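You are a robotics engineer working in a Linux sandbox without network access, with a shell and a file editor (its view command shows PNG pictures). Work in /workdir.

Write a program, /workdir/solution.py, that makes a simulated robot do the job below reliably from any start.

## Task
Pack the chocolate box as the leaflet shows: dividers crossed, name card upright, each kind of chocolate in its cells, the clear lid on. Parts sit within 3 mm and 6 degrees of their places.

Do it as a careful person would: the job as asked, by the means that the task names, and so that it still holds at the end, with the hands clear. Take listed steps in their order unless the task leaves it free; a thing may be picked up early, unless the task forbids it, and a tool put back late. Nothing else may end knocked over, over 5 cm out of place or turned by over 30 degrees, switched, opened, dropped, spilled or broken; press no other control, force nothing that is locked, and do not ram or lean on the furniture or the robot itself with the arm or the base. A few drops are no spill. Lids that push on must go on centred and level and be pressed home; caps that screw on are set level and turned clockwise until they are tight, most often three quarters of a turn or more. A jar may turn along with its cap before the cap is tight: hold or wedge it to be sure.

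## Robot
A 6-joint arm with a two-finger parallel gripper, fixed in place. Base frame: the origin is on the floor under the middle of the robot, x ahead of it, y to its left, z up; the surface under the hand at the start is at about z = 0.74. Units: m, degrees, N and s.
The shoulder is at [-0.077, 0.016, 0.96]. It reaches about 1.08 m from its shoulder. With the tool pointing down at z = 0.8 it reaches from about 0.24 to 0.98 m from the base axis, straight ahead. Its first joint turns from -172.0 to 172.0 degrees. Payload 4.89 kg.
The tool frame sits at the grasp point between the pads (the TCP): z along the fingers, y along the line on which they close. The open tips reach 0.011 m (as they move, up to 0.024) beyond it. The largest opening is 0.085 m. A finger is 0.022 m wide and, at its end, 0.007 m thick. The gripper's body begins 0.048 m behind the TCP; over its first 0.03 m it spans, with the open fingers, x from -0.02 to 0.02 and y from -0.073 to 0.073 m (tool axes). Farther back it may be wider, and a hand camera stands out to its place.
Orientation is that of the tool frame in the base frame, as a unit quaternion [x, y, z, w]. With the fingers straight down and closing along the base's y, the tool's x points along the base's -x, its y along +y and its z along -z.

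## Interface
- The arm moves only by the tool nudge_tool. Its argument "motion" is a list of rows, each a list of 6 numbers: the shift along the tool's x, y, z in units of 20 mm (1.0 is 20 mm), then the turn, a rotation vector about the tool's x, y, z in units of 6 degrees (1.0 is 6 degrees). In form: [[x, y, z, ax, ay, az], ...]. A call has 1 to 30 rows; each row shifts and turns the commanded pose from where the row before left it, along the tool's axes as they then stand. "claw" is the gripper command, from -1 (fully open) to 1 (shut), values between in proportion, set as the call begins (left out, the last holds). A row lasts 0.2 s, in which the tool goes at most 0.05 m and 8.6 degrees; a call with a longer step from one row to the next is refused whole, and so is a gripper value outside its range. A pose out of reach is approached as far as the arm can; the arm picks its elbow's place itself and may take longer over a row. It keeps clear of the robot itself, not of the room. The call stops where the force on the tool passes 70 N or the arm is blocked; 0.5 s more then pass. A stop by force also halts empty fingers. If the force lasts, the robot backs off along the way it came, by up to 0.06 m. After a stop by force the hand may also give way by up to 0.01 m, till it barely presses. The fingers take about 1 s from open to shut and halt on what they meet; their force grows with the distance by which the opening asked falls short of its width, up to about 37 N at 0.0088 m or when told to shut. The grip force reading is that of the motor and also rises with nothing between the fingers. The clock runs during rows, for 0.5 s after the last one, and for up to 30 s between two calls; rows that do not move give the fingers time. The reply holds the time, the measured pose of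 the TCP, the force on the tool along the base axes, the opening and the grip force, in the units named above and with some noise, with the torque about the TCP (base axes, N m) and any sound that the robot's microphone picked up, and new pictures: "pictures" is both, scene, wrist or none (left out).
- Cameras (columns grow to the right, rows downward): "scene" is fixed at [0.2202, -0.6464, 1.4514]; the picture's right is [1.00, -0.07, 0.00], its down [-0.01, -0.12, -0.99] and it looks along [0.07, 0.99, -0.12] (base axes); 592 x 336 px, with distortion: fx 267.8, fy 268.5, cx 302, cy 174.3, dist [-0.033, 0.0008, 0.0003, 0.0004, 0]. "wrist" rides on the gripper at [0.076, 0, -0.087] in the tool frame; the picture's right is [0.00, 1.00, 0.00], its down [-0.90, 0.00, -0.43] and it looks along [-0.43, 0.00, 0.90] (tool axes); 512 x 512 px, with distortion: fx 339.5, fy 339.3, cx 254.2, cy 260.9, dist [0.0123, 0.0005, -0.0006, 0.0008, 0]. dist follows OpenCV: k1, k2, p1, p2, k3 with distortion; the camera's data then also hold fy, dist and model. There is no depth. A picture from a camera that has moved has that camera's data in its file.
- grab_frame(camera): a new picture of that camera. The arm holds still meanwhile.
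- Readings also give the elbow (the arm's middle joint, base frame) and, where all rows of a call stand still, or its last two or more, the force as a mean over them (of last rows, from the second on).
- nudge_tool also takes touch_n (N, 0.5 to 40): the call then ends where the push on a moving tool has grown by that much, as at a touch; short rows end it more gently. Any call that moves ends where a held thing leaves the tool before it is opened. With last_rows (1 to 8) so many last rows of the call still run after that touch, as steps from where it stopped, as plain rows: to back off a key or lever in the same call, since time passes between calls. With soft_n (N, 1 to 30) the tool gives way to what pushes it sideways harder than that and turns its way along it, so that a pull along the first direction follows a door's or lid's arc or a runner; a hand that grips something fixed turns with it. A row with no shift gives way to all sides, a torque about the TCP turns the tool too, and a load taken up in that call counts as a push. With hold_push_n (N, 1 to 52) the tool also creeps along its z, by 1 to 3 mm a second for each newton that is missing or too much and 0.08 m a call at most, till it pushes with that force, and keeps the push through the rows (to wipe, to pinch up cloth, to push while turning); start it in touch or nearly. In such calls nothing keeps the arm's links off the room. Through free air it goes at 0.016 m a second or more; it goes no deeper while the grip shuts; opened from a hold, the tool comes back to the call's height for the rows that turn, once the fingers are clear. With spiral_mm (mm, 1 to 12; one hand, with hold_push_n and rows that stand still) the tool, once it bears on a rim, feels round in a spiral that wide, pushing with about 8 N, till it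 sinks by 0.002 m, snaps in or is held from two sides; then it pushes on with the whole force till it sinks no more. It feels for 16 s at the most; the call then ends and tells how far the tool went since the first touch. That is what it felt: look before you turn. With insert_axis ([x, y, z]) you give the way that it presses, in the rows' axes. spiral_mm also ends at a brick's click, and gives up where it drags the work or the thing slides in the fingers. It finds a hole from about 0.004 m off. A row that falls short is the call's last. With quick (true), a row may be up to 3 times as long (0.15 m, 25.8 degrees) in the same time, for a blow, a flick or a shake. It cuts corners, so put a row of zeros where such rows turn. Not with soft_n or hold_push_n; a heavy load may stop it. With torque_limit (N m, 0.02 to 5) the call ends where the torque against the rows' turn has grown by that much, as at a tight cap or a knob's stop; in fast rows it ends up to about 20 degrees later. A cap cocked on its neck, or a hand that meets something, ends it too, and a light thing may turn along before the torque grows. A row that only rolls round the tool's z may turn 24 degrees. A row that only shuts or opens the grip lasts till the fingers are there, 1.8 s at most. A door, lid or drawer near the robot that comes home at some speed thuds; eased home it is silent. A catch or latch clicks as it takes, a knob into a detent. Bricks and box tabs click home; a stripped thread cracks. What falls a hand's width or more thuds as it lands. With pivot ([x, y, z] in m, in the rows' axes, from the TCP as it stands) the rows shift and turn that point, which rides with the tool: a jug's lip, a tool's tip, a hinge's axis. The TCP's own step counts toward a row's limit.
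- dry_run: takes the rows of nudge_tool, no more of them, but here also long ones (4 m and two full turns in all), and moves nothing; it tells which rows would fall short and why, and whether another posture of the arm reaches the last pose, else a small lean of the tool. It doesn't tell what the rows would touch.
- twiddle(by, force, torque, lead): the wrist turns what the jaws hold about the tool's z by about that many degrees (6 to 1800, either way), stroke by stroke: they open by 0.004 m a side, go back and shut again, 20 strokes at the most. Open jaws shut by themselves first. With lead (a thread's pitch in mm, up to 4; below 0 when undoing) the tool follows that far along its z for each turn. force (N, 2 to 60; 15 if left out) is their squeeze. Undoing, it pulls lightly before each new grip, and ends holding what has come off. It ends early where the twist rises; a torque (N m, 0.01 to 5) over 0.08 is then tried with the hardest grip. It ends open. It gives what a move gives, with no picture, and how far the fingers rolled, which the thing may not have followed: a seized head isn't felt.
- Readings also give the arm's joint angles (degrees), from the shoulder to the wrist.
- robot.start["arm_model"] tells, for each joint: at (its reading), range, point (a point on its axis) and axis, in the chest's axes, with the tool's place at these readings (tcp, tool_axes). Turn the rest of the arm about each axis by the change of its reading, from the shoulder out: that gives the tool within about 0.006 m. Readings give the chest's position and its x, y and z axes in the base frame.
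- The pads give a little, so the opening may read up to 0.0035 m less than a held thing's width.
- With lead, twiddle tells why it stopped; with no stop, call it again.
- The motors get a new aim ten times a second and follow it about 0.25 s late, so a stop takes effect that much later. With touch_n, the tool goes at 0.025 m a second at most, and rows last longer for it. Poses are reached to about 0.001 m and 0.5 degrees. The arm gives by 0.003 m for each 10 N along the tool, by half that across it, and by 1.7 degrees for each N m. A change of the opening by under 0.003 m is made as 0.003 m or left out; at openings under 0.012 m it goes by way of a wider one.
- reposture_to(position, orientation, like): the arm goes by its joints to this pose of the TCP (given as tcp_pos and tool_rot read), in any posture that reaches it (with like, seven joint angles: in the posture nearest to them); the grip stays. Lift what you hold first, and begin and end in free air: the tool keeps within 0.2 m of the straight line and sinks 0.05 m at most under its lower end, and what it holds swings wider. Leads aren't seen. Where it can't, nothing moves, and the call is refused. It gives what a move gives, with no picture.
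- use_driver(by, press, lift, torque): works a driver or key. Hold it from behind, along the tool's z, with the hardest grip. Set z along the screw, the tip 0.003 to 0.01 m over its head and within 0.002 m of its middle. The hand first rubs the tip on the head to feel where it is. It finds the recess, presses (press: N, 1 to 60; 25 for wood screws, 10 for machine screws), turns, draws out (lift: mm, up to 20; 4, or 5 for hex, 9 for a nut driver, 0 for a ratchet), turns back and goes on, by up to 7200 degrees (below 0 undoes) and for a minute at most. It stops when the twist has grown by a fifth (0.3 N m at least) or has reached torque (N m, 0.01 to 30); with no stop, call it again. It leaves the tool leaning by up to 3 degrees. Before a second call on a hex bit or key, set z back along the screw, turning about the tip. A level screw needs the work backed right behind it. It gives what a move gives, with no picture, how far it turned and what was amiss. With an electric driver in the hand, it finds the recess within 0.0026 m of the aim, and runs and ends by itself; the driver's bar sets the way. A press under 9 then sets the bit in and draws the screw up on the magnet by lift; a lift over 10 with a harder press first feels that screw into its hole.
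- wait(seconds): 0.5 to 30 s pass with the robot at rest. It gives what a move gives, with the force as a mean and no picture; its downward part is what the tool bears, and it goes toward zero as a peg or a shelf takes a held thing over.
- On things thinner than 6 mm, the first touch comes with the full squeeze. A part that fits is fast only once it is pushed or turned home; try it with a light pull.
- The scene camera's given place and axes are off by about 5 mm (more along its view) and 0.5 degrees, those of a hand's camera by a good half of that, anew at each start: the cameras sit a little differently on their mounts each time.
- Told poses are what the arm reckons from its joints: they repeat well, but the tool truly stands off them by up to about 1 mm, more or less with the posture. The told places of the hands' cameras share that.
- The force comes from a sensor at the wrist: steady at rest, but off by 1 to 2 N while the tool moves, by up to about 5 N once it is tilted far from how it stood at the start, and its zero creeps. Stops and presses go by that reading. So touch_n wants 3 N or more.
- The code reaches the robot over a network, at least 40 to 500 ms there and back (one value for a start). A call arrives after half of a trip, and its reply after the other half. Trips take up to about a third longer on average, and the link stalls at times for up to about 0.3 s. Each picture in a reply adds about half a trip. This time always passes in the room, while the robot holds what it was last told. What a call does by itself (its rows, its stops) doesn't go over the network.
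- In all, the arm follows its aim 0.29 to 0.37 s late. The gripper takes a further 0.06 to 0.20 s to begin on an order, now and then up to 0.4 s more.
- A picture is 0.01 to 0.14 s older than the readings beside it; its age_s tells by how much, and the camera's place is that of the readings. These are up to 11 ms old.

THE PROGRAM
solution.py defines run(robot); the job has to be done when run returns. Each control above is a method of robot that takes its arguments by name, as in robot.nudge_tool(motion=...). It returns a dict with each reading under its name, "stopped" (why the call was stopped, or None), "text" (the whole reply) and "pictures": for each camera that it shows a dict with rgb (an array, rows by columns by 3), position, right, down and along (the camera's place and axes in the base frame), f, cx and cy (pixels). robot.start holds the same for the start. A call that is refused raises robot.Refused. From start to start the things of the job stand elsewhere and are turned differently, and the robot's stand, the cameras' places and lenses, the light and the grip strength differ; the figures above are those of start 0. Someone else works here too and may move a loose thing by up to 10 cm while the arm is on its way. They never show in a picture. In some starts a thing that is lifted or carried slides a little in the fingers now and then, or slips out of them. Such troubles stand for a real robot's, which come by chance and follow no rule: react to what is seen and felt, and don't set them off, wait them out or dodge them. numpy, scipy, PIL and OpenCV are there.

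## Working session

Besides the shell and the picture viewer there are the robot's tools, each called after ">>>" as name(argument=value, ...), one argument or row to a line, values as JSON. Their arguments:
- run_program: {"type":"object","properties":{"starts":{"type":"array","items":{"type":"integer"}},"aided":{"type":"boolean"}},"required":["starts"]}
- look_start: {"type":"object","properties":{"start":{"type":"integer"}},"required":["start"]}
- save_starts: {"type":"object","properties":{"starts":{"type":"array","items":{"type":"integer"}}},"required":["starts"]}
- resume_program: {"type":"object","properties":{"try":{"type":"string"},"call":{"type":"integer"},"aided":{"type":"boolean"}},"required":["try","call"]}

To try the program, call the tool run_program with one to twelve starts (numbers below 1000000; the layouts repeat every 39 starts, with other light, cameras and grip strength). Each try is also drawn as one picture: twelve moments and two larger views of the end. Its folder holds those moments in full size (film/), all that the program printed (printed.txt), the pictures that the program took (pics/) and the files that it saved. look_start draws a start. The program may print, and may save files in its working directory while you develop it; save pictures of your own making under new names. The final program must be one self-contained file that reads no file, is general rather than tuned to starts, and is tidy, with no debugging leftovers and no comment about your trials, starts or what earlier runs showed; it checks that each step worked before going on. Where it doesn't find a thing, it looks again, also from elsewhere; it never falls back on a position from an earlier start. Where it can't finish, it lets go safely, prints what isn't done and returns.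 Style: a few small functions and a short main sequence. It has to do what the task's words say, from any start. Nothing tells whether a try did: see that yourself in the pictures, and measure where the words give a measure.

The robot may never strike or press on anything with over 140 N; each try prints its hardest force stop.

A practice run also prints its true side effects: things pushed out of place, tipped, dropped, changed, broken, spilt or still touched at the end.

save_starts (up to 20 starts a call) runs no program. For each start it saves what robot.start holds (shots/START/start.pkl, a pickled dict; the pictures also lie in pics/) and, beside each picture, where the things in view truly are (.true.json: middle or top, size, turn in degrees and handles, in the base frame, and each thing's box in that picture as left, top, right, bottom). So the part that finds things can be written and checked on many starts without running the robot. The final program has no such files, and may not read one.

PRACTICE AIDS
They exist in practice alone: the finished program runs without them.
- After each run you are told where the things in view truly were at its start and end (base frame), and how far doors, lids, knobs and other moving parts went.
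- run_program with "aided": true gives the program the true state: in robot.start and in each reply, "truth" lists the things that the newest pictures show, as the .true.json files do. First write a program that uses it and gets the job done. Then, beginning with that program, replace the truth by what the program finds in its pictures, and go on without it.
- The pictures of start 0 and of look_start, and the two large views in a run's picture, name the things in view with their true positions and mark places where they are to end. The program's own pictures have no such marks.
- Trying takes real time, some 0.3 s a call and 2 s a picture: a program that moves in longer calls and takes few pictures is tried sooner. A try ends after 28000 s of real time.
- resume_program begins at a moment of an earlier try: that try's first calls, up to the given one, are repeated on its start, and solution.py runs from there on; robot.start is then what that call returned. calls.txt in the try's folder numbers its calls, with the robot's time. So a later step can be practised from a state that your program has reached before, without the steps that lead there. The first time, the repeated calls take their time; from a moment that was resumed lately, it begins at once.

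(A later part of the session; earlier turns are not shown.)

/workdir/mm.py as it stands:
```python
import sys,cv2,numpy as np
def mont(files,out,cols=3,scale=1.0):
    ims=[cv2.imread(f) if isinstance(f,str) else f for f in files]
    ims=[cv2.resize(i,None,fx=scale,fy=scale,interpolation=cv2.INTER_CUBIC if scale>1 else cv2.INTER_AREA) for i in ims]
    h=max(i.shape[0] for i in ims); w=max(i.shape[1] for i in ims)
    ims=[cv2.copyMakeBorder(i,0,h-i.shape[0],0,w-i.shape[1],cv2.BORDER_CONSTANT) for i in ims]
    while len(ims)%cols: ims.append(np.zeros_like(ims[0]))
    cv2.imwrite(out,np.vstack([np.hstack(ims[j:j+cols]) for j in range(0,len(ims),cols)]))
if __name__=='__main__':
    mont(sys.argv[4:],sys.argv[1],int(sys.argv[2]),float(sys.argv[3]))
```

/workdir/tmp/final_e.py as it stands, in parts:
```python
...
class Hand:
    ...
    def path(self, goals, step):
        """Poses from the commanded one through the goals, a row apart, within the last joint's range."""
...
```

>>> run_program(
  starts=[248,249,250,251,252,253,254,255,256,257,258,259],
)

```text
start 248: the program ran to its end; ended at 1008 s after 524 calls; force stops 0; side effects: none; picture: runs/050_start248/film.png
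truly, at the start (base frame, m): chocolate box middle [0.807, 0.036, 0.751], turned -87.0 degrees; long divider middle [0.751, 0.224, 0.756], turned -75.0 degrees; long divider middle [0.782, 0.233, 0.756], turned -75.0 degrees; short divider middle [0.813, 0.241, 0.756], turned -75.0 degrees; short divider middle [0.844, 0.249, 0.756], turned -75.0 degrees; short divider middle [0.875, 0.258, 0.756], turned -75.0 degrees; name card middle [0.905, 0.266, 0.764], turned -75.0 degrees; dark chocolate middle [0.67, -0.097, 0.754], turned -97.0 degrees; dark chocolate middle [0.826, -0.36, 0.754], turned 125.0 degrees; dark chocolate middle [0.747, -0.1, 0.764], turned -110.0 degrees; dark chocolate middle [0.894, -0.404, 0.754], turned 168.0 degrees; milk chocolate middle [0.805, -0.423, 0.751], turned 52.0 degrees; milk chocolate middle [0.634, 0.067, 0.751], turned 18.0 degrees; milk chocolate middle [0.649, -0.376, 0.751], turned -48.0 degrees; milk chocolate middle [0.975, -0.31, 0.751], turned 152.0 degrees; pink chocolate middle [0.91, -0.248, 0.752], turned -122.0 degrees
truly, at the end (base frame, m): chocolate box middle [0.81, 0.036, 0.751], turned -87.0 degrees; long divider middle [0.827, 0.037, 0.753], turned -87.0 degrees; long divider middle [0.787, 0.034, 0.753], turned -87.0 degrees; short divider middle [0.807, 0.036, 0.753], turned 3.0 degrees; short divider middle [0.805, 0.076, 0.753], turned 4.0 degrees; short divider middle [0.809, -0.004, 0.753], turned 3.0 degrees; name card middle [0.872, 0.039, 0.761], turned -87.0 degrees; dark chocolate middle [0.807, 0.016, 0.759], turned -167.0 degrees; dark chocolate middle [0.842, 0.098, 0.759], turned 157.0 degrees; dark chocolate middle [0.77, -0.026, 0.759], turned 175.0 degrees; dark chocolate middle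 [0.804, 0.056, 0.759], turned -158.0 degrees; milk chocolate middle [0.847, 0.018, 0.756], turned 94.0 degrees; milk chocolate middle [0.81, -0.024, 0.756], turned 4.0 degrees; milk chocolate middle [0.803, 0.095, 0.756], turned -87.0 degrees; milk chocolate middle [0.765, 0.054, 0.756], turned -175.0 degrees; pink chocolate middle [0.764, 0.094, 0.757], turned -114.0 degrees
Trying again: no white chocolate is where one seemed to be
The box is packed.

start 249: the program ran to its end; ended at 1339 s after 560 calls; force stops 0; side effects: none; picture: runs/050_start249/film.png
truly, at the start (base frame, m): chocolate box middle [0.293, 0.626, 0.751], turned -101.0 degrees; long divider middle [0.062, 0.586, 0.756], turned -19.0 degrees; long divider middle [0.073, 0.616, 0.756], turned -19.0 degrees; short divider middle [0.083, 0.646, 0.756], turned -19.0 degrees; short divider middle [0.094, 0.677, 0.756], turned -19.0 degrees; short divider middle [0.104, 0.707, 0.756], turned -19.0 degrees; name card middle [0.114, 0.737, 0.764], turned -19.0 degrees; dark chocolate middle [0.56, 0.411, 0.754], turned -29.0 degrees; dark chocolate middle [0.563, 0.597, 0.764], turned 115.0 degrees; dark chocolate middle [0.408, 0.446, 0.754], turned -144.0 degrees; dark chocolate middle [0.512, 0.504, 0.754], turned 155.0 degrees; milk chocolate middle [0.48, 0.6, 0.761], turned 147.0 degrees; milk chocolate middle [0.558, 0.659, 0.761], turned 132.0 degrees; milk chocolate middle [0.51, 0.446, 0.751], turned -24.0 degrees; pink chocolate middle [0.631, 0.632, 0.762], turned -119.0 degrees; white chocolate middle [0.41, 0.718, 0.75], turned 87.0 degrees
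truly, at the end (base frame, m): chocolate box middle [0.294, 0.626, 0.751], turned -101.0 degrees; long divider middle [0.31, 0.623, 0.753], turned -101.0 degrees; long divider middle [0.27, 0.63, 0.753], turned -101.0 degrees; short divider middle [0.29, 0.627, 0.753], turned 169.0 degrees; short divider middle [0.298, 0.666, 0.753], turned 169.0 degrees; short divider middle [0.283, 0.587, 0.753], turned 169.0 degrees; name card middle [0.355, 0.615, 0.761], turned -101.0 degrees; dark chocolate middle [0.293, 0.647, 0.759], turned -73.0 degrees; dark chocolate middle [0.34, 0.678, 0.759], turned 74.0 degrees; dark chocolate middle [0.285, 0.607, 0.759], turned -110.0 degrees; dark chocolate middle [0.24, 0.575, 0.759], turned -157.0 degrees; milk chocolate middle [0.254, 0.654, 0.756], turned -11.0 degrees; milk chocolate middle [0.324, 0.6, 0.756], turned 80.0 degrees; milk chocolate middle [0.279, 0.568, 0.756], turned 170.0 degrees; milk chocolate middle [0.301, 0.686, 0.756], turned -101.0 degrees; pink chocolate middle [0.261, 0.693, 0.757], turned 10.0 degrees
The box is packed.

start 250: the program ran to its end; ended at 1252 s after 536 calls; force stops 0; side effects: none; picture: runs/050_start250/film.png
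truly, at the start (base frame, m): chocolate box middle [0.32, 0.654, 0.751], turned 0.0 degrees; long divider middle [0.107, 0.505, 0.756], turned 4.0 degrees; long divider middle [0.105, 0.537, 0.756], turned 4.0 degrees; short divider middle [0.102, 0.569, 0.756], turned 4.0 degrees; short divider middle [0.1, 0.601, 0.756], turned 4.0 degrees; short divider middle [0.098, 0.633, 0.756], turned 4.0 degrees; name card middle [0.095, 0.665, 0.764], turned 4.0 degrees; dark chocolate middle [0.293, 0.548, 0.754], turned 86.0 degrees; dark chocolate middle [0.522, 0.476, 0.754], turned 133.0 degrees; dark chocolate middle [0.56, 0.717, 0.764], turned 156.0 degrees; dark chocolate middle [0.356, 0.506, 0.754], turned 124.0 degrees; milk chocolate middle [0.601, 0.774, 0.751], turned 44.0 degrees; milk chocolate middle [0.542, 0.778, 0.751], turned -97.0 degrees; milk chocolate middle [0.559, 0.668, 0.761], turned 167.0 degrees; milk chocolate middle [0.601, 0.477, 0.751], turned 44.0 degrees; pink chocolate middle [0.468, 0.466, 0.752], turned -54.0 degrees
truly, at the end (base frame, m): chocolate box middle [0.32, 0.655, 0.751], turned 0.0 degrees; long divider middle [0.321, 0.671, 0.753], turned 0.0 degrees; long divider middle [0.321, 0.631, 0.753], turned 0.0 degrees; short divider middle [0.321, 0.651, 0.753], turned 90.0 degrees; short divider middle [0.281, 0.651, 0.753], turned 90.0 degrees; short divider middle [0.361, 0.652, 0.753], turned 90.0 degrees; name card middle [0.32, 0.717, 0.761], turned 0.0 degrees; dark chocolate middle [0.261, 0.69, 0.759], turned 102.0 degrees; dark chocolate middle [0.34, 0.65, 0.759], turned 100.0 degrees; dark chocolate middle [0.381, 0.611, 0.759], turned 83.0 degrees; dark chocolate middle [0.301, 0.651, 0.759], turned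 171.0 degrees; milk chocolate middle [0.381, 0.651, 0.756], turned 91.0 degrees; milk chocolate middle [0.262, 0.65, 0.756], turned -90.0 degrees; milk chocolate middle [0.301, 0.61, 0.756], turned -179.0 degrees; milk chocolate middle [0.341, 0.691, 0.756], turned 90.0 degrees; pink chocolate middle [0.261, 0.61, 0.757], turned -20.0 degrees
Trying again: it slipped out of the fingers
Trying again: no dark chocolate is where one seemed to be
The box is packed.

start 251: the program ran to its end; ended at 1366 s after 620 calls; force stops 0; side effects: none; picture: runs/050_start251/film.png
truly, at the start (base frame, m): chocolate box middle [0.442, 0.433, 0.751], turned -154.0 degrees; long divider middle [0.278, 0.612, 0.756], turned -59.0 degrees; long divider middle [0.306, 0.628, 0.756], turned -59.0 degrees; short divider middle [0.333, 0.644, 0.756], turned -59.0 degrees; short divider middle [0.361, 0.661, 0.756], turned -59.0 degrees; short divider middle [0.388, 0.677, 0.756], turned -59.0 degrees; name card middle [0.416, 0.693, 0.764], turned -59.0 degrees; dark chocolate middle [0.766, 0.314, 0.764], turned -145.0 degrees; dark chocolate middle [0.7, 0.521, 0.754], turned -129.0 degrees; dark chocolate middle [0.797, 0.27, 0.758], turned -128.0 degrees; dark chocolate middle [0.752, 0.175, 0.754], turned -168.0 degrees; milk chocolate middle [0.933, 0.33, 0.751], turned -30.0 degrees; milk chocolate middle [0.847, 0.228, 0.751], turned -48.0 degrees; milk chocolate middle [0.848, 0.407, 0.751], turned -101.0 degrees; milk chocolate middle [0.568, 0.299, 0.751], turned -85.0 degrees; pink chocolate middle [0.655, 0.407, 0.762], turned 140.0 degrees
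truly, at the end (base frame, m): chocolate box middle [0.443, 0.432, 0.751], turned -154.0 degrees; long divider middle [0.45, 0.418, 0.753], turned -154.0 degrees; long divider middle [0.432, 0.453, 0.753], turned -154.0 degrees; short divider middle [0.477, 0.453, 0.753], turned -64.0 degrees; short divider middle [0.405, 0.417, 0.753], turned -64.0 degrees; name card middle [0.471, 0.377, 0.761], turned -154.0 degrees; dark chocolate middle [0.37, 0.445, 0.759], turned -115.0 degrees; dark chocolate middle [0.513, 0.427, 0.759], turned -55.0 degrees; dark chocolate middle [0.459, 0.444, 0.759], turned 36.0 degrees; dark chocolate middle [0.423, 0.427, 0.759], turned -144.0 degrees; milk chocolate middle [0.388, 0.409, 0.756], turned 27.0 degrees; milk chocolate middle [0.495, 0.462, 0.756], turned 27.0 degrees; milk chocolate middle [0.441, 0.48, 0.756], turned -152.0 degrees; milk chocolate middle [0.442, 0.391, 0.756], turned 27.0 degrees; pink chocolate middle [0.407, 0.372, 0.757], turned -126.0 degrees; pink chocolate middle [0.477, 0.498, 0.757], turned -67.0 degrees
Trying again: it slipped out of the fingers
Trying again: it slipped out of the fingers
The box is packed.

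start 252: the program ran to its end; ended at 1036 s after 493 calls; force stops 0; side effects: none; picture: runs/050_start252/film.png
truly, at the start (base frame, m): chocolate box middle [0.328, 0.659, 0.751], turned 0.0 degrees; long divider middle [0.117, 0.627, 0.756], turned 30.0 degrees; long divider middle [0.102, 0.655, 0.756], turned 30.0 degrees; short divider middle [0.086, 0.683, 0.756], turned 30.0 degrees; short divider middle [0.07, 0.71, 0.756], turned 30.0 degrees; short divider middle [0.054, 0.738, 0.756], turned 30.0 degrees; name card middle [0.038, 0.766, 0.764], turned 30.0 degrees; dark chocolate middle [0.755, 0.607, 0.754], turned 27.0 degrees; dark chocolate middle [0.708, 0.701, 0.754], turned 44.0 degrees; dark chocolate middle [0.531, 0.432, 0.754], turned -107.0 degrees; dark chocolate middle [0.585, 0.598, 0.764], turned 24.0 degrees; milk chocolate middle [0.503, 0.64, 0.761], turned -80.0 degrees; milk chocolate middle [0.563, 0.714, 0.761], turned 128.0 degrees; milk chocolate middle [0.641, 0.659, 0.761], turned -4.0 degrees; milk chocolate middle [0.474, 0.457, 0.751], turned 145.0 degrees; pink chocolate middle [0.57, 0.8, 0.752], turned 24.0 degrees
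truly, at the end (base frame, m): chocolate box middle [0.328, 0.66, 0.751], turned 1.0 degrees; long divider middle [0.328, 0.677, 0.753], turned 1.0 degrees; long divider middle [0.329, 0.637, 0.753], turned 1.0 degrees; short divider middle [0.328, 0.657, 0.753], turned 91.0 degrees; short divider middle [0.288, 0.657, 0.753], turned 91.0 degrees; short divider middle [0.369, 0.657, 0.753], turned 90.0 degrees; name card middle [0.328, 0.722, 0.761], turned 1.0 degrees; dark chocolate middle [0.269, 0.694, 0.759], turned 72.0 degrees; dark chocolate middle [0.309, 0.656, 0.759], turned 89.0 degrees; dark chocolate middle [0.348, 0.656, 0.759], turned -135.0 degrees; dark chocolate middle [0.389, 0.616, 0.759], turned -22.0 degrees; milk chocolate middle [0.269, 0.655, 0.756], turned 1.0 degrees; milk chocolate middle [0.389, 0.656, 0.756], turned 180.0 degrees; milk chocolate middle [0.309, 0.615, 0.756], turned 90.0 degrees; milk chocolate middle [0.348, 0.696, 0.756], turned 180.0 degrees; pink chocolate middle [0.269, 0.615, 0.757], turned 25.0 degrees
The box is packed.

start 253: the program ran to its end; ended at 1105 s after 577 calls; force stops 0; side effects: none; picture: runs/050_start253/film.png
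truly, at the start (base frame, m): chocolate box middle [0.375, 0.657, 0.751], turned 5.0 degrees; long divider middle [0.213, 0.459, 0.756], turned 23.0 degrees; long divider middle [0.201, 0.489, 0.756], turned 23.0 degrees; short divider middle [0.188, 0.518, 0.756], turned 23.0 degrees; short divider middle [0.175, 0.547, 0.756], turned 23.0 degrees; short divider middle [0.163, 0.577, 0.756], turned 23.0 degrees; name card middle [0.15, 0.606, 0.764], turned 23.0 degrees; dark chocolate middle [0.492, 0.794, 0.754], turned 143.0 degrees; dark chocolate middle [0.383, 0.447, 0.754], turned 118.0 degrees; dark chocolate middle [0.554, 0.796, 0.754], turned 60.0 degrees; dark chocolate middle [0.637, 0.801, 0.754], turned -129.0 degrees; milk chocolate middle [0.766, 0.639, 0.751], turned 11.0 degrees; milk chocolate middle [0.604, 0.544, 0.752], turned -167.0 degrees; milk chocolate middle [0.527, 0.688, 0.761], turned -46.0 degrees; milk chocolate middle [0.696, 0.805, 0.751], turned -122.0 degrees; pink chocolate middle [0.416, 0.508, 0.752], turned 77.0 degrees
truly, at the end (base frame, m): chocolate box middle [0.375, 0.657, 0.751], turned 5.0 degrees; long divider middle [0.374, 0.673, 0.753], turned 6.0 degrees; long divider middle [0.378, 0.633, 0.753], turned 6.0 degrees; short divider middle [0.376, 0.652, 0.753], turned 96.0 degrees; short divider middle [0.336, 0.648, 0.753], turned 95.0 degrees; short divider middle [0.416, 0.657, 0.753], turned 95.0 degrees; name card middle [0.37, 0.718, 0.761], turned 5.0 degrees; dark chocolate middle [0.311, 0.687, 0.759], turned 162.0 degrees; dark chocolate middle [0.439, 0.619, 0.759], turned 79.0 degrees; dark chocolate middle [0.355, 0.651, 0.759], turned 109.0 degrees; dark chocolate middle [0.396, 0.653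, 0.759], turned -121.0 degrees; milk chocolate middle [0.359, 0.611, 0.756], turned 95.0 degrees; milk chocolate middle [0.391, 0.695, 0.756], turned -84.0 degrees; milk chocolate middle [0.315, 0.648, 0.756], turned 3.0 degrees; milk chocolate middle [0.435, 0.659, 0.756], turned -174.0 degrees; pink chocolate middle [0.431, 0.698, 0.757], turned 124.0 degrees
The box is packed.

start 254: the program ran to its end; ended at 1201 s after 603 calls; force stops 0; side effects: none; picture: runs/050_start254/film.png
truly, at the start (base frame, m): chocolate box middle [0.562, 0.244, 0.751], turned 132.0 degrees; long divider middle [0.472, 0.491, 0.756], turned -29.0 degrees; long divider middle [0.487, 0.519, 0.756], turned -29.0 degrees; short divider middle [0.503, 0.547, 0.756], turned -29.0 degrees; short divider middle [0.518, 0.576, 0.756], turned -29.0 degrees; short divider middle [0.534, 0.604, 0.756], turned -29.0 degrees; name card middle [0.549, 0.632, 0.764], turned -29.0 degrees; dark chocolate middle [0.975, 0.037, 0.754], turned 175.0 degrees; dark chocolate middle [0.759, 0.321, 0.753], turned -133.0 degrees; dark chocolate middle [0.743, 0.089, 0.754], turned -70.0 degrees; dark chocolate middle [0.676, 0.101, 0.754], turned 87.0 degrees; milk chocolate middle [0.786, 0.508, 0.751], turned -38.0 degrees; milk chocolate middle [0.867, 0.007, 0.751], turned -95.0 degrees; milk chocolate middle [0.889, 0.258, 0.761], turned 96.0 degrees; milk chocolate middle [1.035, 0.243, 0.751], turned -137.0 degrees; pink chocolate middle [0.872, 0.324, 0.757], turned 75.0 degrees
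truly, at the end (base frame, m): chocolate box middle [0.563, 0.244, 0.751], turned 132.0 degrees; long divider middle [0.551, 0.234, 0.753], turned -48.0 degrees; long divider middle [0.581, 0.261, 0.753], turned -48.0 degrees; short divider middle [0.566, 0.247, 0.753], turned 42.0 degrees; short divider middle [0.593, 0.217, 0.753], turned 42.0 degrees; short divider middle [0.539, 0.277, 0.753], turned 42.0 degrees; name card middle [0.517, 0.202, 0.761], turned 132.0 degrees; dark chocolate middle [0.576, 0.174, 0.759], turned -160.0 degrees; dark chocolate middle [0.552, 0.261, 0.759], turned -111.0 degrees; dark chocolate middle [0.555, 0.317, 0.759], turned -118.0 degrees; dark chocolate middle [0.579, 0.231, 0.759], turned 127.0 degrees; milk chocolate middle [0.523, 0.234, 0.756], turned -47.0 degrees; milk chocolate middle [0.524, 0.291, 0.756], turned -48.0 degrees; milk chocolate middle [0.606, 0.202, 0.756], turned 133.0 degrees; milk chocolate middle [0.608, 0.257, 0.756], turned -47.0 degrees; pink chocolate middle [0.495, 0.264, 0.757], turned 79.0 degrees
The box is packed.

start 255: the program ran to its end; ended at 959 s after 516 calls; force stops 0; side effects: none; picture: runs/050_start255/film.png
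truly, at the start (base frame, m): chocolate box middle [0.291, 0.706, 0.751], turned 5.0 degrees; long divider middle [0.073, 0.695, 0.756], turned 2.0 degrees; long divider middle [0.072, 0.727, 0.756], turned 2.0 degrees; short divider middle [0.071, 0.759, 0.756], turned 2.0 degrees; short divider middle [0.07, 0.791, 0.756], turned 2.0 degrees; short divider middle [0.069, 0.823, 0.756], turned 2.0 degrees; name card middle [0.068, 0.855, 0.764], turned 2.0 degrees; dark chocolate middle [0.379, 0.524, 0.754], turned -19.0 degrees; milk chocolate middle [0.568, 0.637, 0.761], turned 138.0 degrees; milk chocolate middle [0.507, 0.624, 0.761], turned -12.0 degrees; milk chocolate middle [0.37, 0.592, 0.751], turned -135.0 degrees; milk chocolate middle [0.436, 0.506, 0.751], turned 53.0 degrees; pink chocolate middle [0.719, 0.641, 0.752], turned 67.0 degrees; white chocolate middle [0.639, 0.498, 0.75], turned -9.0 degrees; white chocolate middle [0.527, 0.719, 0.76], turned -178.0 degrees; clear lid middle [0.32, 0.88, 0.767], turned 0.0 degrees
truly, at the end (base frame, m): chocolate box middle [0.292, 0.707, 0.751], turned 5.0 degrees; long divider middle [0.291, 0.723, 0.753], turned 5.0 degrees; long divider middle [0.295, 0.683, 0.753], turned 5.0 degrees; short divider middle [0.293, 0.703, 0.753], turned 95.0 degrees; short divider middle [0.253, 0.7, 0.753], turned 95.0 degrees; short divider middle [0.333, 0.707, 0.753], turned 95.0 degrees; name card middle [0.286, 0.768, 0.761], turned 6.0 degrees; dark chocolate middle [0.228, 0.736, 0.759], turned 17.0 degrees; dark chocolate middle [0.272, 0.701, 0.759], turned -111.0 degrees; dark chocolate middle [0.356, 0.669, 0.759], turned 158.0 degrees; dark chocolate middle [0.312, 0.704, 0.759], turned -23.0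 degrees; milk chocolate middle [0.276, 0.66, 0.756], turned -175.0 degrees; milk chocolate middle [0.231, 0.697, 0.756], turned 6.0 degrees; milk chocolate middle [0.351, 0.709, 0.756], turned -85.0 degrees; milk chocolate middle [0.308, 0.744, 0.756], turned 94.0 degrees; pink chocolate middle [0.347, 0.748, 0.757], turned 132.0 degrees
Trying again: no dark chocolate is where one seemed to be
The box is packed.

start 256: the program ran to its end; ended at 1162 s after 528 calls; force stops 0; side effects: none; picture: runs/050_start256/film.png
truly, at the start (base frame, m): chocolate box middle [0.225, 0.538, 0.751], turned -9.0 degrees; long divider middle [0.0, 0.539, 0.756], turned -9.0 degrees; long divider middle [0.005, 0.571, 0.756], turned -9.0 degrees; short divider middle [0.01, 0.603, 0.756], turned -9.0 degrees; short divider middle [0.015, 0.634, 0.756], turned -9.0 degrees; short divider middle [0.02, 0.666, 0.756], turned -9.0 degrees; name card middle [0.025, 0.698, 0.764], turned -9.0 degrees; dark chocolate middle [0.552, 0.797, 0.754], turned 34.0 degrees; dark chocolate middle [0.178, 0.723, 0.754], turned -175.0 degrees; dark chocolate middle [0.422, 0.83, 0.754], turned 168.0 degrees; dark chocolate middle [0.52, 0.449, 0.754], turned 88.0 degrees; milk chocolate middle [0.601, 0.666, 0.761], turned 98.0 degrees; milk chocolate middle [0.39, 0.51, 0.751], turned 178.0 degrees; milk chocolate middle [0.535, 0.603, 0.761], turned 171.0 degrees; milk chocolate middle [0.321, 0.685, 0.751], turned 125.0 degrees; pink chocolate middle [0.608, 0.802, 0.752], turned -98.0 degrees
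truly, at the end (base frame, m): chocolate box middle [0.226, 0.539, 0.751], turned -8.0 degrees; long divider middle [0.228, 0.555, 0.753], turned 171.0 degrees; long divider middle [0.222, 0.516, 0.753], turned 172.0 degrees; short divider middle [0.225, 0.536, 0.753], turned -99.0 degrees; short divider middle [0.186, 0.542, 0.753], turned -98.0 degrees; short divider middle [0.264, 0.529, 0.753], turned -99.0 degrees; name card middle [0.235, 0.6, 0.761], turned -9.0 degrees; dark chocolate middle [0.172, 0.582, 0.759], turned 57.0 degrees; dark chocolate middle [0.278, 0.486, 0.759], turned 102.0 degrees; dark chocolate middle [0.205, 0.538, 0.759], turned -170.0 degrees; dark chocolate middle [0.244, 0.532, 0.759], turned 52.0 degrees; milk chocolate middle [0.199, 0.499, 0.756], turned 171.0 degrees; milk chocolate middle [0.166, 0.543, 0.756], turned 173.0 degrees; milk chocolate middle [0.284, 0.526, 0.756], turned 173.0 degrees; milk chocolate middle [0.251, 0.572, 0.756], turned 171.0 degrees; pink chocolate middle [0.16, 0.505, 0.757], turned -75.0 degrees
The box is packed.

start 257: the program ran to its end; ended at 1120 s after 546 calls; force stops 0; side effects: none; picture: runs/050_start257/film.png
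truly, at the start (base frame, m): chocolate box middle [0.309, 0.666, 0.751], turned -2.0 degrees; long divider middle [0.128, 0.585, 0.756], turned 28.0 degrees; long divider middle [0.113, 0.613, 0.756], turned 28.0 degrees; short divider middle [0.098, 0.642, 0.756], turned 28.0 degrees; short divider middle [0.084, 0.67, 0.756], turned 28.0 degrees; short divider middle [0.069, 0.698, 0.756], turned 28.0 degrees; name card middle [0.054, 0.727, 0.764], turned 28.0 degrees; dark chocolate middle [0.69, 0.762, 0.754], turned -144.0 degrees; dark chocolate middle [0.408, 0.538, 0.754], turned -47.0 degrees; dark chocolate middle [0.627, 0.831, 0.754], turned 69.0 degrees; dark chocolate middle [0.514, 0.439, 0.754], turned 166.0 degrees; milk chocolate middle [0.319, 0.508, 0.751], turned 113.0 degrees; milk chocolate middle [0.47, 0.854, 0.751], turned 174.0 degrees; milk chocolate middle [0.621, 0.5, 0.751], turned -133.0 degrees; milk chocolate middle [0.458, 0.469, 0.751], turned -48.0 degrees; pink chocolate middle [0.743, 0.676, 0.752], turned -53.0 degrees
truly, at the end (base frame, m): chocolate box middle [0.31, 0.665, 0.751], turned -2.0 degrees; long divider middle [0.311, 0.682, 0.753], turned -2.0 degrees; long divider middle [0.31, 0.642, 0.753], turned -2.0 degrees; short divider middle [0.31, 0.662, 0.753], turned 88.0 degrees; short divider middle [0.27, 0.663, 0.753], turned 88.0 degrees; short divider middle [0.35, 0.66, 0.753], turned 88.0 degrees; name card middle [0.312, 0.728, 0.761], turned -2.0 degrees; dark chocolate middle [0.29, 0.662, 0.759], turned -101.0 degrees; dark chocolate middle [0.331, 0.66, 0.759], turned -95.0 degrees; dark chocolate middle [0.369, 0.619, 0.759], turned 70.0 degrees; dark chocolate middle [0.251, 0.704, 0.759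], turned -151.0 degrees; milk chocolate middle [0.25, 0.663, 0.756], turned 178.0 degrees; milk chocolate middle [0.289, 0.622, 0.756], turned 177.0 degrees; milk chocolate middle [0.332, 0.701, 0.756], turned -92.0 degrees; milk chocolate middle [0.37, 0.66, 0.756], turned -2.0 degrees; pink chocolate middle [0.248, 0.622, 0.757], turned -25.0 degrees
Trying again: it slipped out of the fingers
The box is packed.

start 258: the program ran to its end; ended at 1239 s after 582 calls; force stops 0; side effects: none; picture: runs/050_start258/film.png
truly, at the start (base frame, m): chocolate box middle [0.414, 0.604, 0.751], turned -4.0 degrees; long divider middle [0.167, 0.529, 0.756], turned -22.0 degrees; long divider middle [0.179, 0.558, 0.756], turned -22.0 degrees; short divider middle [0.191, 0.588, 0.756], turned -22.0 degrees; short divider middle [0.203, 0.618, 0.756], turned -22.0 degrees; short divider middle [0.215, 0.648, 0.756], turned -22.0 degrees; name card middle [0.227, 0.677, 0.764], turned -22.0 degrees; dark chocolate middle [0.347, 0.45, 0.754], turned 55.0 degrees; dark chocolate middle [0.511, 0.521, 0.753], turned -89.0 degrees; dark chocolate middle [0.807, 0.695, 0.754], turned 99.0 degrees; dark chocolate middle [0.406, 0.45, 0.754], turned -77.0 degrees; milk chocolate middle [0.592, 0.459, 0.751], turned -97.0 degrees; milk chocolate middle [0.776, 0.482, 0.751], turned 179.0 degrees; milk chocolate middle [0.7, 0.562, 0.761], turned 93.0 degrees; milk chocolate middle [0.552, 0.733, 0.751], turned -172.0 degrees; pink chocolate middle [0.569, 0.597, 0.762], turned -119.0 degrees
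truly, at the end (base frame, m): chocolate box middle [0.415, 0.604, 0.751], turned -4.0 degrees; long divider middle [0.416, 0.62, 0.753], turned -4.0 degrees; long divider middle [0.413, 0.58, 0.753], turned -4.0 degrees; short divider middle [0.415, 0.601, 0.753], turned 86.0 degrees; short divider middle [0.374, 0.604, 0.753], turned 86.0 degrees; short divider middle [0.455, 0.598, 0.753], turned 86.0 degrees; name card middle [0.419, 0.666, 0.761], turned -4.0 degrees; dark chocolate middle [0.434, 0.599, 0.759], turned 5.0 degrees; dark chocolate middle [0.471, 0.555, 0.759], turned -137.0 degrees; dark chocolate middle [0.357, 0.644, 0.759], turned 139.0 degrees; dark chocolate middle [0.394, 0.602, 0.759], turned -36.0 degrees; milk chocolate middle [0.473, 0.594, 0.756], turned -4.0 degrees; milk chocolate middle [0.354, 0.604, 0.756], turned -94.0 degrees; milk chocolate middle [0.391, 0.561, 0.756], turned 176.0 degrees; milk chocolate middle [0.437, 0.638, 0.756], turned 176.0 degrees; pink chocolate middle [0.35, 0.564, 0.757], turned -43.0 degrees
Trying again: it slipped out of the fingers
The box is packed.

start 259: the program ran to its end; ended at 1118 s after 560 calls; force stops 0; side effects: none; picture: runs/050_start259/film.png
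truly, at the start (base frame, m): chocolate box middle [0.539, 0.504, 0.751], turned -37.0 degrees; long divider middle [0.323, 0.599, 0.756], turned -28.0 degrees; long divider middle [0.338, 0.628, 0.756], turned -28.0 degrees; short divider middle [0.353, 0.656, 0.756], turned -28.0 degrees; short divider middle [0.368, 0.684, 0.756], turned -28.0 degrees; short divider middle [0.383, 0.712, 0.756], turned -28.0 degrees; name card middle [0.398, 0.74, 0.764], turned -28.0 degrees; dark chocolate middle [0.537, 0.226, 0.754], turned -108.0 degrees; dark chocolate middle [0.607, 0.283, 0.754], turned -168.0 degrees; dark chocolate middle [0.73, 0.246, 0.764], turned -140.0 degrees; dark chocolate middle [0.522, 0.313, 0.754], turned 6.0 degrees; milk chocolate middle [0.882, 0.286, 0.751], turned 10.0 degrees; milk chocolate middle [0.358, 0.457, 0.751], turned -106.0 degrees; milk chocolate middle [0.772, 0.511, 0.751], turned -124.0 degrees; milk chocolate middle [0.447, 0.384, 0.751], turned -43.0 degrees; pink chocolate middle [0.809, 0.452, 0.752], turned -95.0 degrees
truly, at the end (base frame, m): chocolate box middle [0.541, 0.506, 0.751], turned -37.0 degrees; long divider middle [0.551, 0.519, 0.753], turned -37.0 degrees; long divider middle [0.527, 0.487, 0.753], turned -37.0 degrees; short divider middle [0.539, 0.504, 0.753], turned 54.0 degrees; short divider middle [0.507, 0.527, 0.753], turned 54.0 degrees; short divider middle [0.571, 0.479, 0.753], turned 53.0 degrees; name card middle [0.578, 0.556, 0.761], turned -37.0 degrees; dark chocolate middle [0.562, 0.435, 0.759], turned -156.0 degrees; dark chocolate middle [0.522, 0.514, 0.759], turned -131.0 degrees; dark chocolate middle [0.514, 0.57, 0.759], turned -115.0 degrees; dark chocolate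 middle [0.555, 0.491, 0.759], turned -46.0 degrees; milk chocolate middle [0.579, 0.523, 0.756], turned 54.0 degrees; milk chocolate middle [0.587, 0.467, 0.756], turned -127.0 degrees; milk chocolate middle [0.499, 0.483, 0.756], turned -127.0 degrees; milk chocolate middle [0.49, 0.539, 0.756], turned -37.0 degrees; pink chocolate middle [0.467, 0.506, 0.757], turned -72.0 degrees
Trying again: it slipped out of the fingers
The box is packed.
```

```bash
cd /workdir && export PYTHONPATH=$PYTHONPATH:.:tmp; cmp solution.py tmp/final_e.py && cmp solution.py runs/050_start259/solution.py && echo "same file as the one that ran"; python - <<'EOF'
import glob,os,cv2
from mm import mont
ims=[]
for s in range(248,260):
    F=sorted(glob.glob(f'/workdir/runs/050_start{s}/pics/*_wrist.png'),key=lambda f:int(os.path.basename(f).split('_')[0]))
    for f in (F[-9],F[-2]):
        im=cv2.imread(f)[60:420,76:436].copy(); cv2.putText(im,f'{s} {os.path.basename(f)[:3]}',(4,16),0,.55,(0,255,255),1); ims.append(im)
mont(ims,'/workdir/tmp/m.png',6,.8)
EOF
python - <<'EOF'
import re
t=open('/workdir/tmp/q6.py').read()
D="""248 -87|810 36|827 37 787 34 807 36 805 76 809 -4 872 39|807 16 842 98 770 -26 804 56 847 18 810 -24 803 95 765 54 764 94
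249 -101|294 626|310 623 270 630 290 627 298 666 283 587 355 615|293 647 340 678 285 607 240 575 254 654 324 600 279 568 301 686 261 693
250 0|320 655|321 671 321 631 321 651 281 651 361 652 320 717|261 690 340 650 381 611 301 651 381 651 262 650 301 610 341 691 261 610
251 -154|443 432|450 418 432 453 477 453 405 417 471 377|370 445 513 427 459 444 423 427 388 409 495 462 441 480 442 391 407 372 477 498
252 1|328 660|328 677 329 637 328 657 288 657 369 657 328 722|269 694 309 656 348 656 389 616 269 655 389 656 309 615 348 696 269 615
253 5|375 657|374 673 378 633 376 652 336 648 416 657 370 718|311 687 439 619 355 651 396 653 359 611 391 695 315 648 435 659 431 698
254 132|563 244|551 234 581 261 566 247 593 217 539 277 517 202|576 174 552 261 555 317 579 231 523 234 524 291 606 202 608 257 495 264
255 5|292 707|291 723 295 683 293 703 253 700 333 707 286 768|228 736 272 701 356 669 312 704 276 660 231 697 351 709 308 744 347 748
256 -8|226 539|228 555 222 516 225 536 186 542 264 529 235 600|172 582 278 486 205 538 244 532 199 499 166 543 284 526 251 572 160 505
257 -2|310 665|311 682 310 642 310 662 270 663 350 660 312 728|290 662 331 660 369 619 251 704 250 663 289 622 332 701 370 660 248 622
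258 -4|415 604|416 620 413 580 415 601 374 604 455 598 419 666|434 599 471 555 357 644 394 602 473 594 354 604 391 561 437 638 350 564
259 -37|541 506|551 519 527 487 539 504 507 527 571 479 578 556|562 435 522 514 514 570 555 491 579 523 587 467 499 483 490 539 467 506"""
exec(re.sub(r"D='''.*?'''","",t,flags=re.S))
EOF
cat runs/050_start*/printed.txt | sort | uniq -c; grep -l slipped runs/050_start*/printed.txt | wc -l
```

```text
same file as the one that ran
248 parts [0.1 0.8] max 1.2 choc [-0.1  0.1] max 1.1
249 parts [-0.   0.1] max 0.9 choc [ 0.1 -0.7] max 1.6
250 parts [0.8 0.1] max 1.4 choc [ 1.  -0.6] max 2.2
251 parts [0.1 0. ] max 1.2 choc [-0.2  0.2] max 2.5
252 parts [0.5 0.8] max 1.7 choc [ 0.6 -0.5] max 1.9
253 parts [ 0.6 -0.6] max 1.6 choc [-0.3 -0.1] max 1.9
254 parts [ 0.2 -0.3] max 1.0 choc [-0.1  1. ] max 1.9
255 parts [ 0.4 -0.1] max 1.2 choc [-0.8 -0.4] max 2.0
256 parts [-0.4  0.3] max 1.4 choc [-0.5 -0.2] max 1.7
257 parts [0.2 0.8] max 1.3 choc [0.3 0.2] max 1.2
258 parts [-0.2  0.5] max 1.5 choc [-1.  -0.4] max 2.4
259 parts [-0.   0.4] max 1.3 choc [ 0.1 -0.1] max 1.1
[-0.07800911 -0.11597206] [0.73109407 0.7898205 ] [0.19705911 0.24109759] [0.5337246  0.65670495]
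     12 The box is packed.
      6 Trying again: it slipped out of the fingers
      2 Trying again: no dark chocolate is where one seemed to be
      1 Trying again: no white chocolate is where one seemed to be
5
```

View /workdir/tmp/m.png

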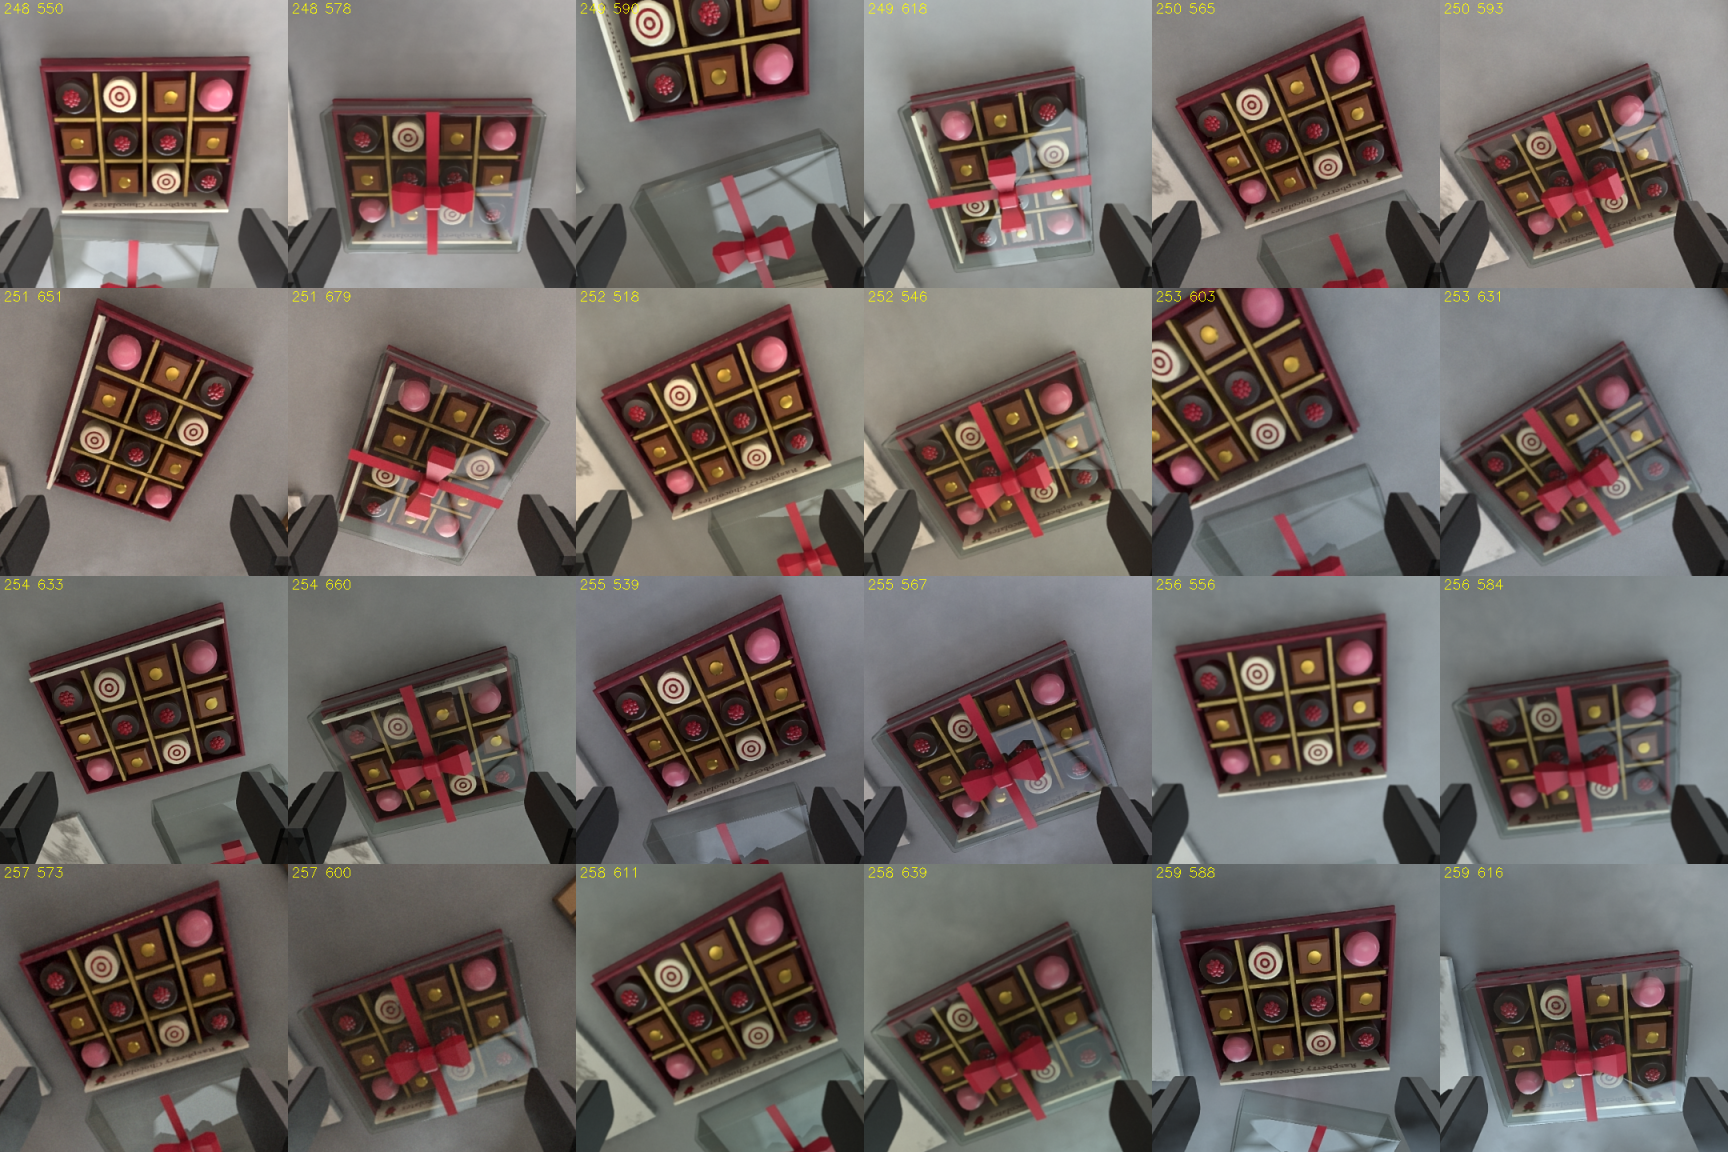

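```bash
cd /workdir && cmp solution.py tmp/final_e.py && echo identical && python -c "import ast;ast.parse(open('solution.py').read());print('parses')" && wc -l solution.py && grep -nE "open\(|truth|imwrite|pickle" solution.py | head
```

```text
identical
parses
1804 solution.py
```

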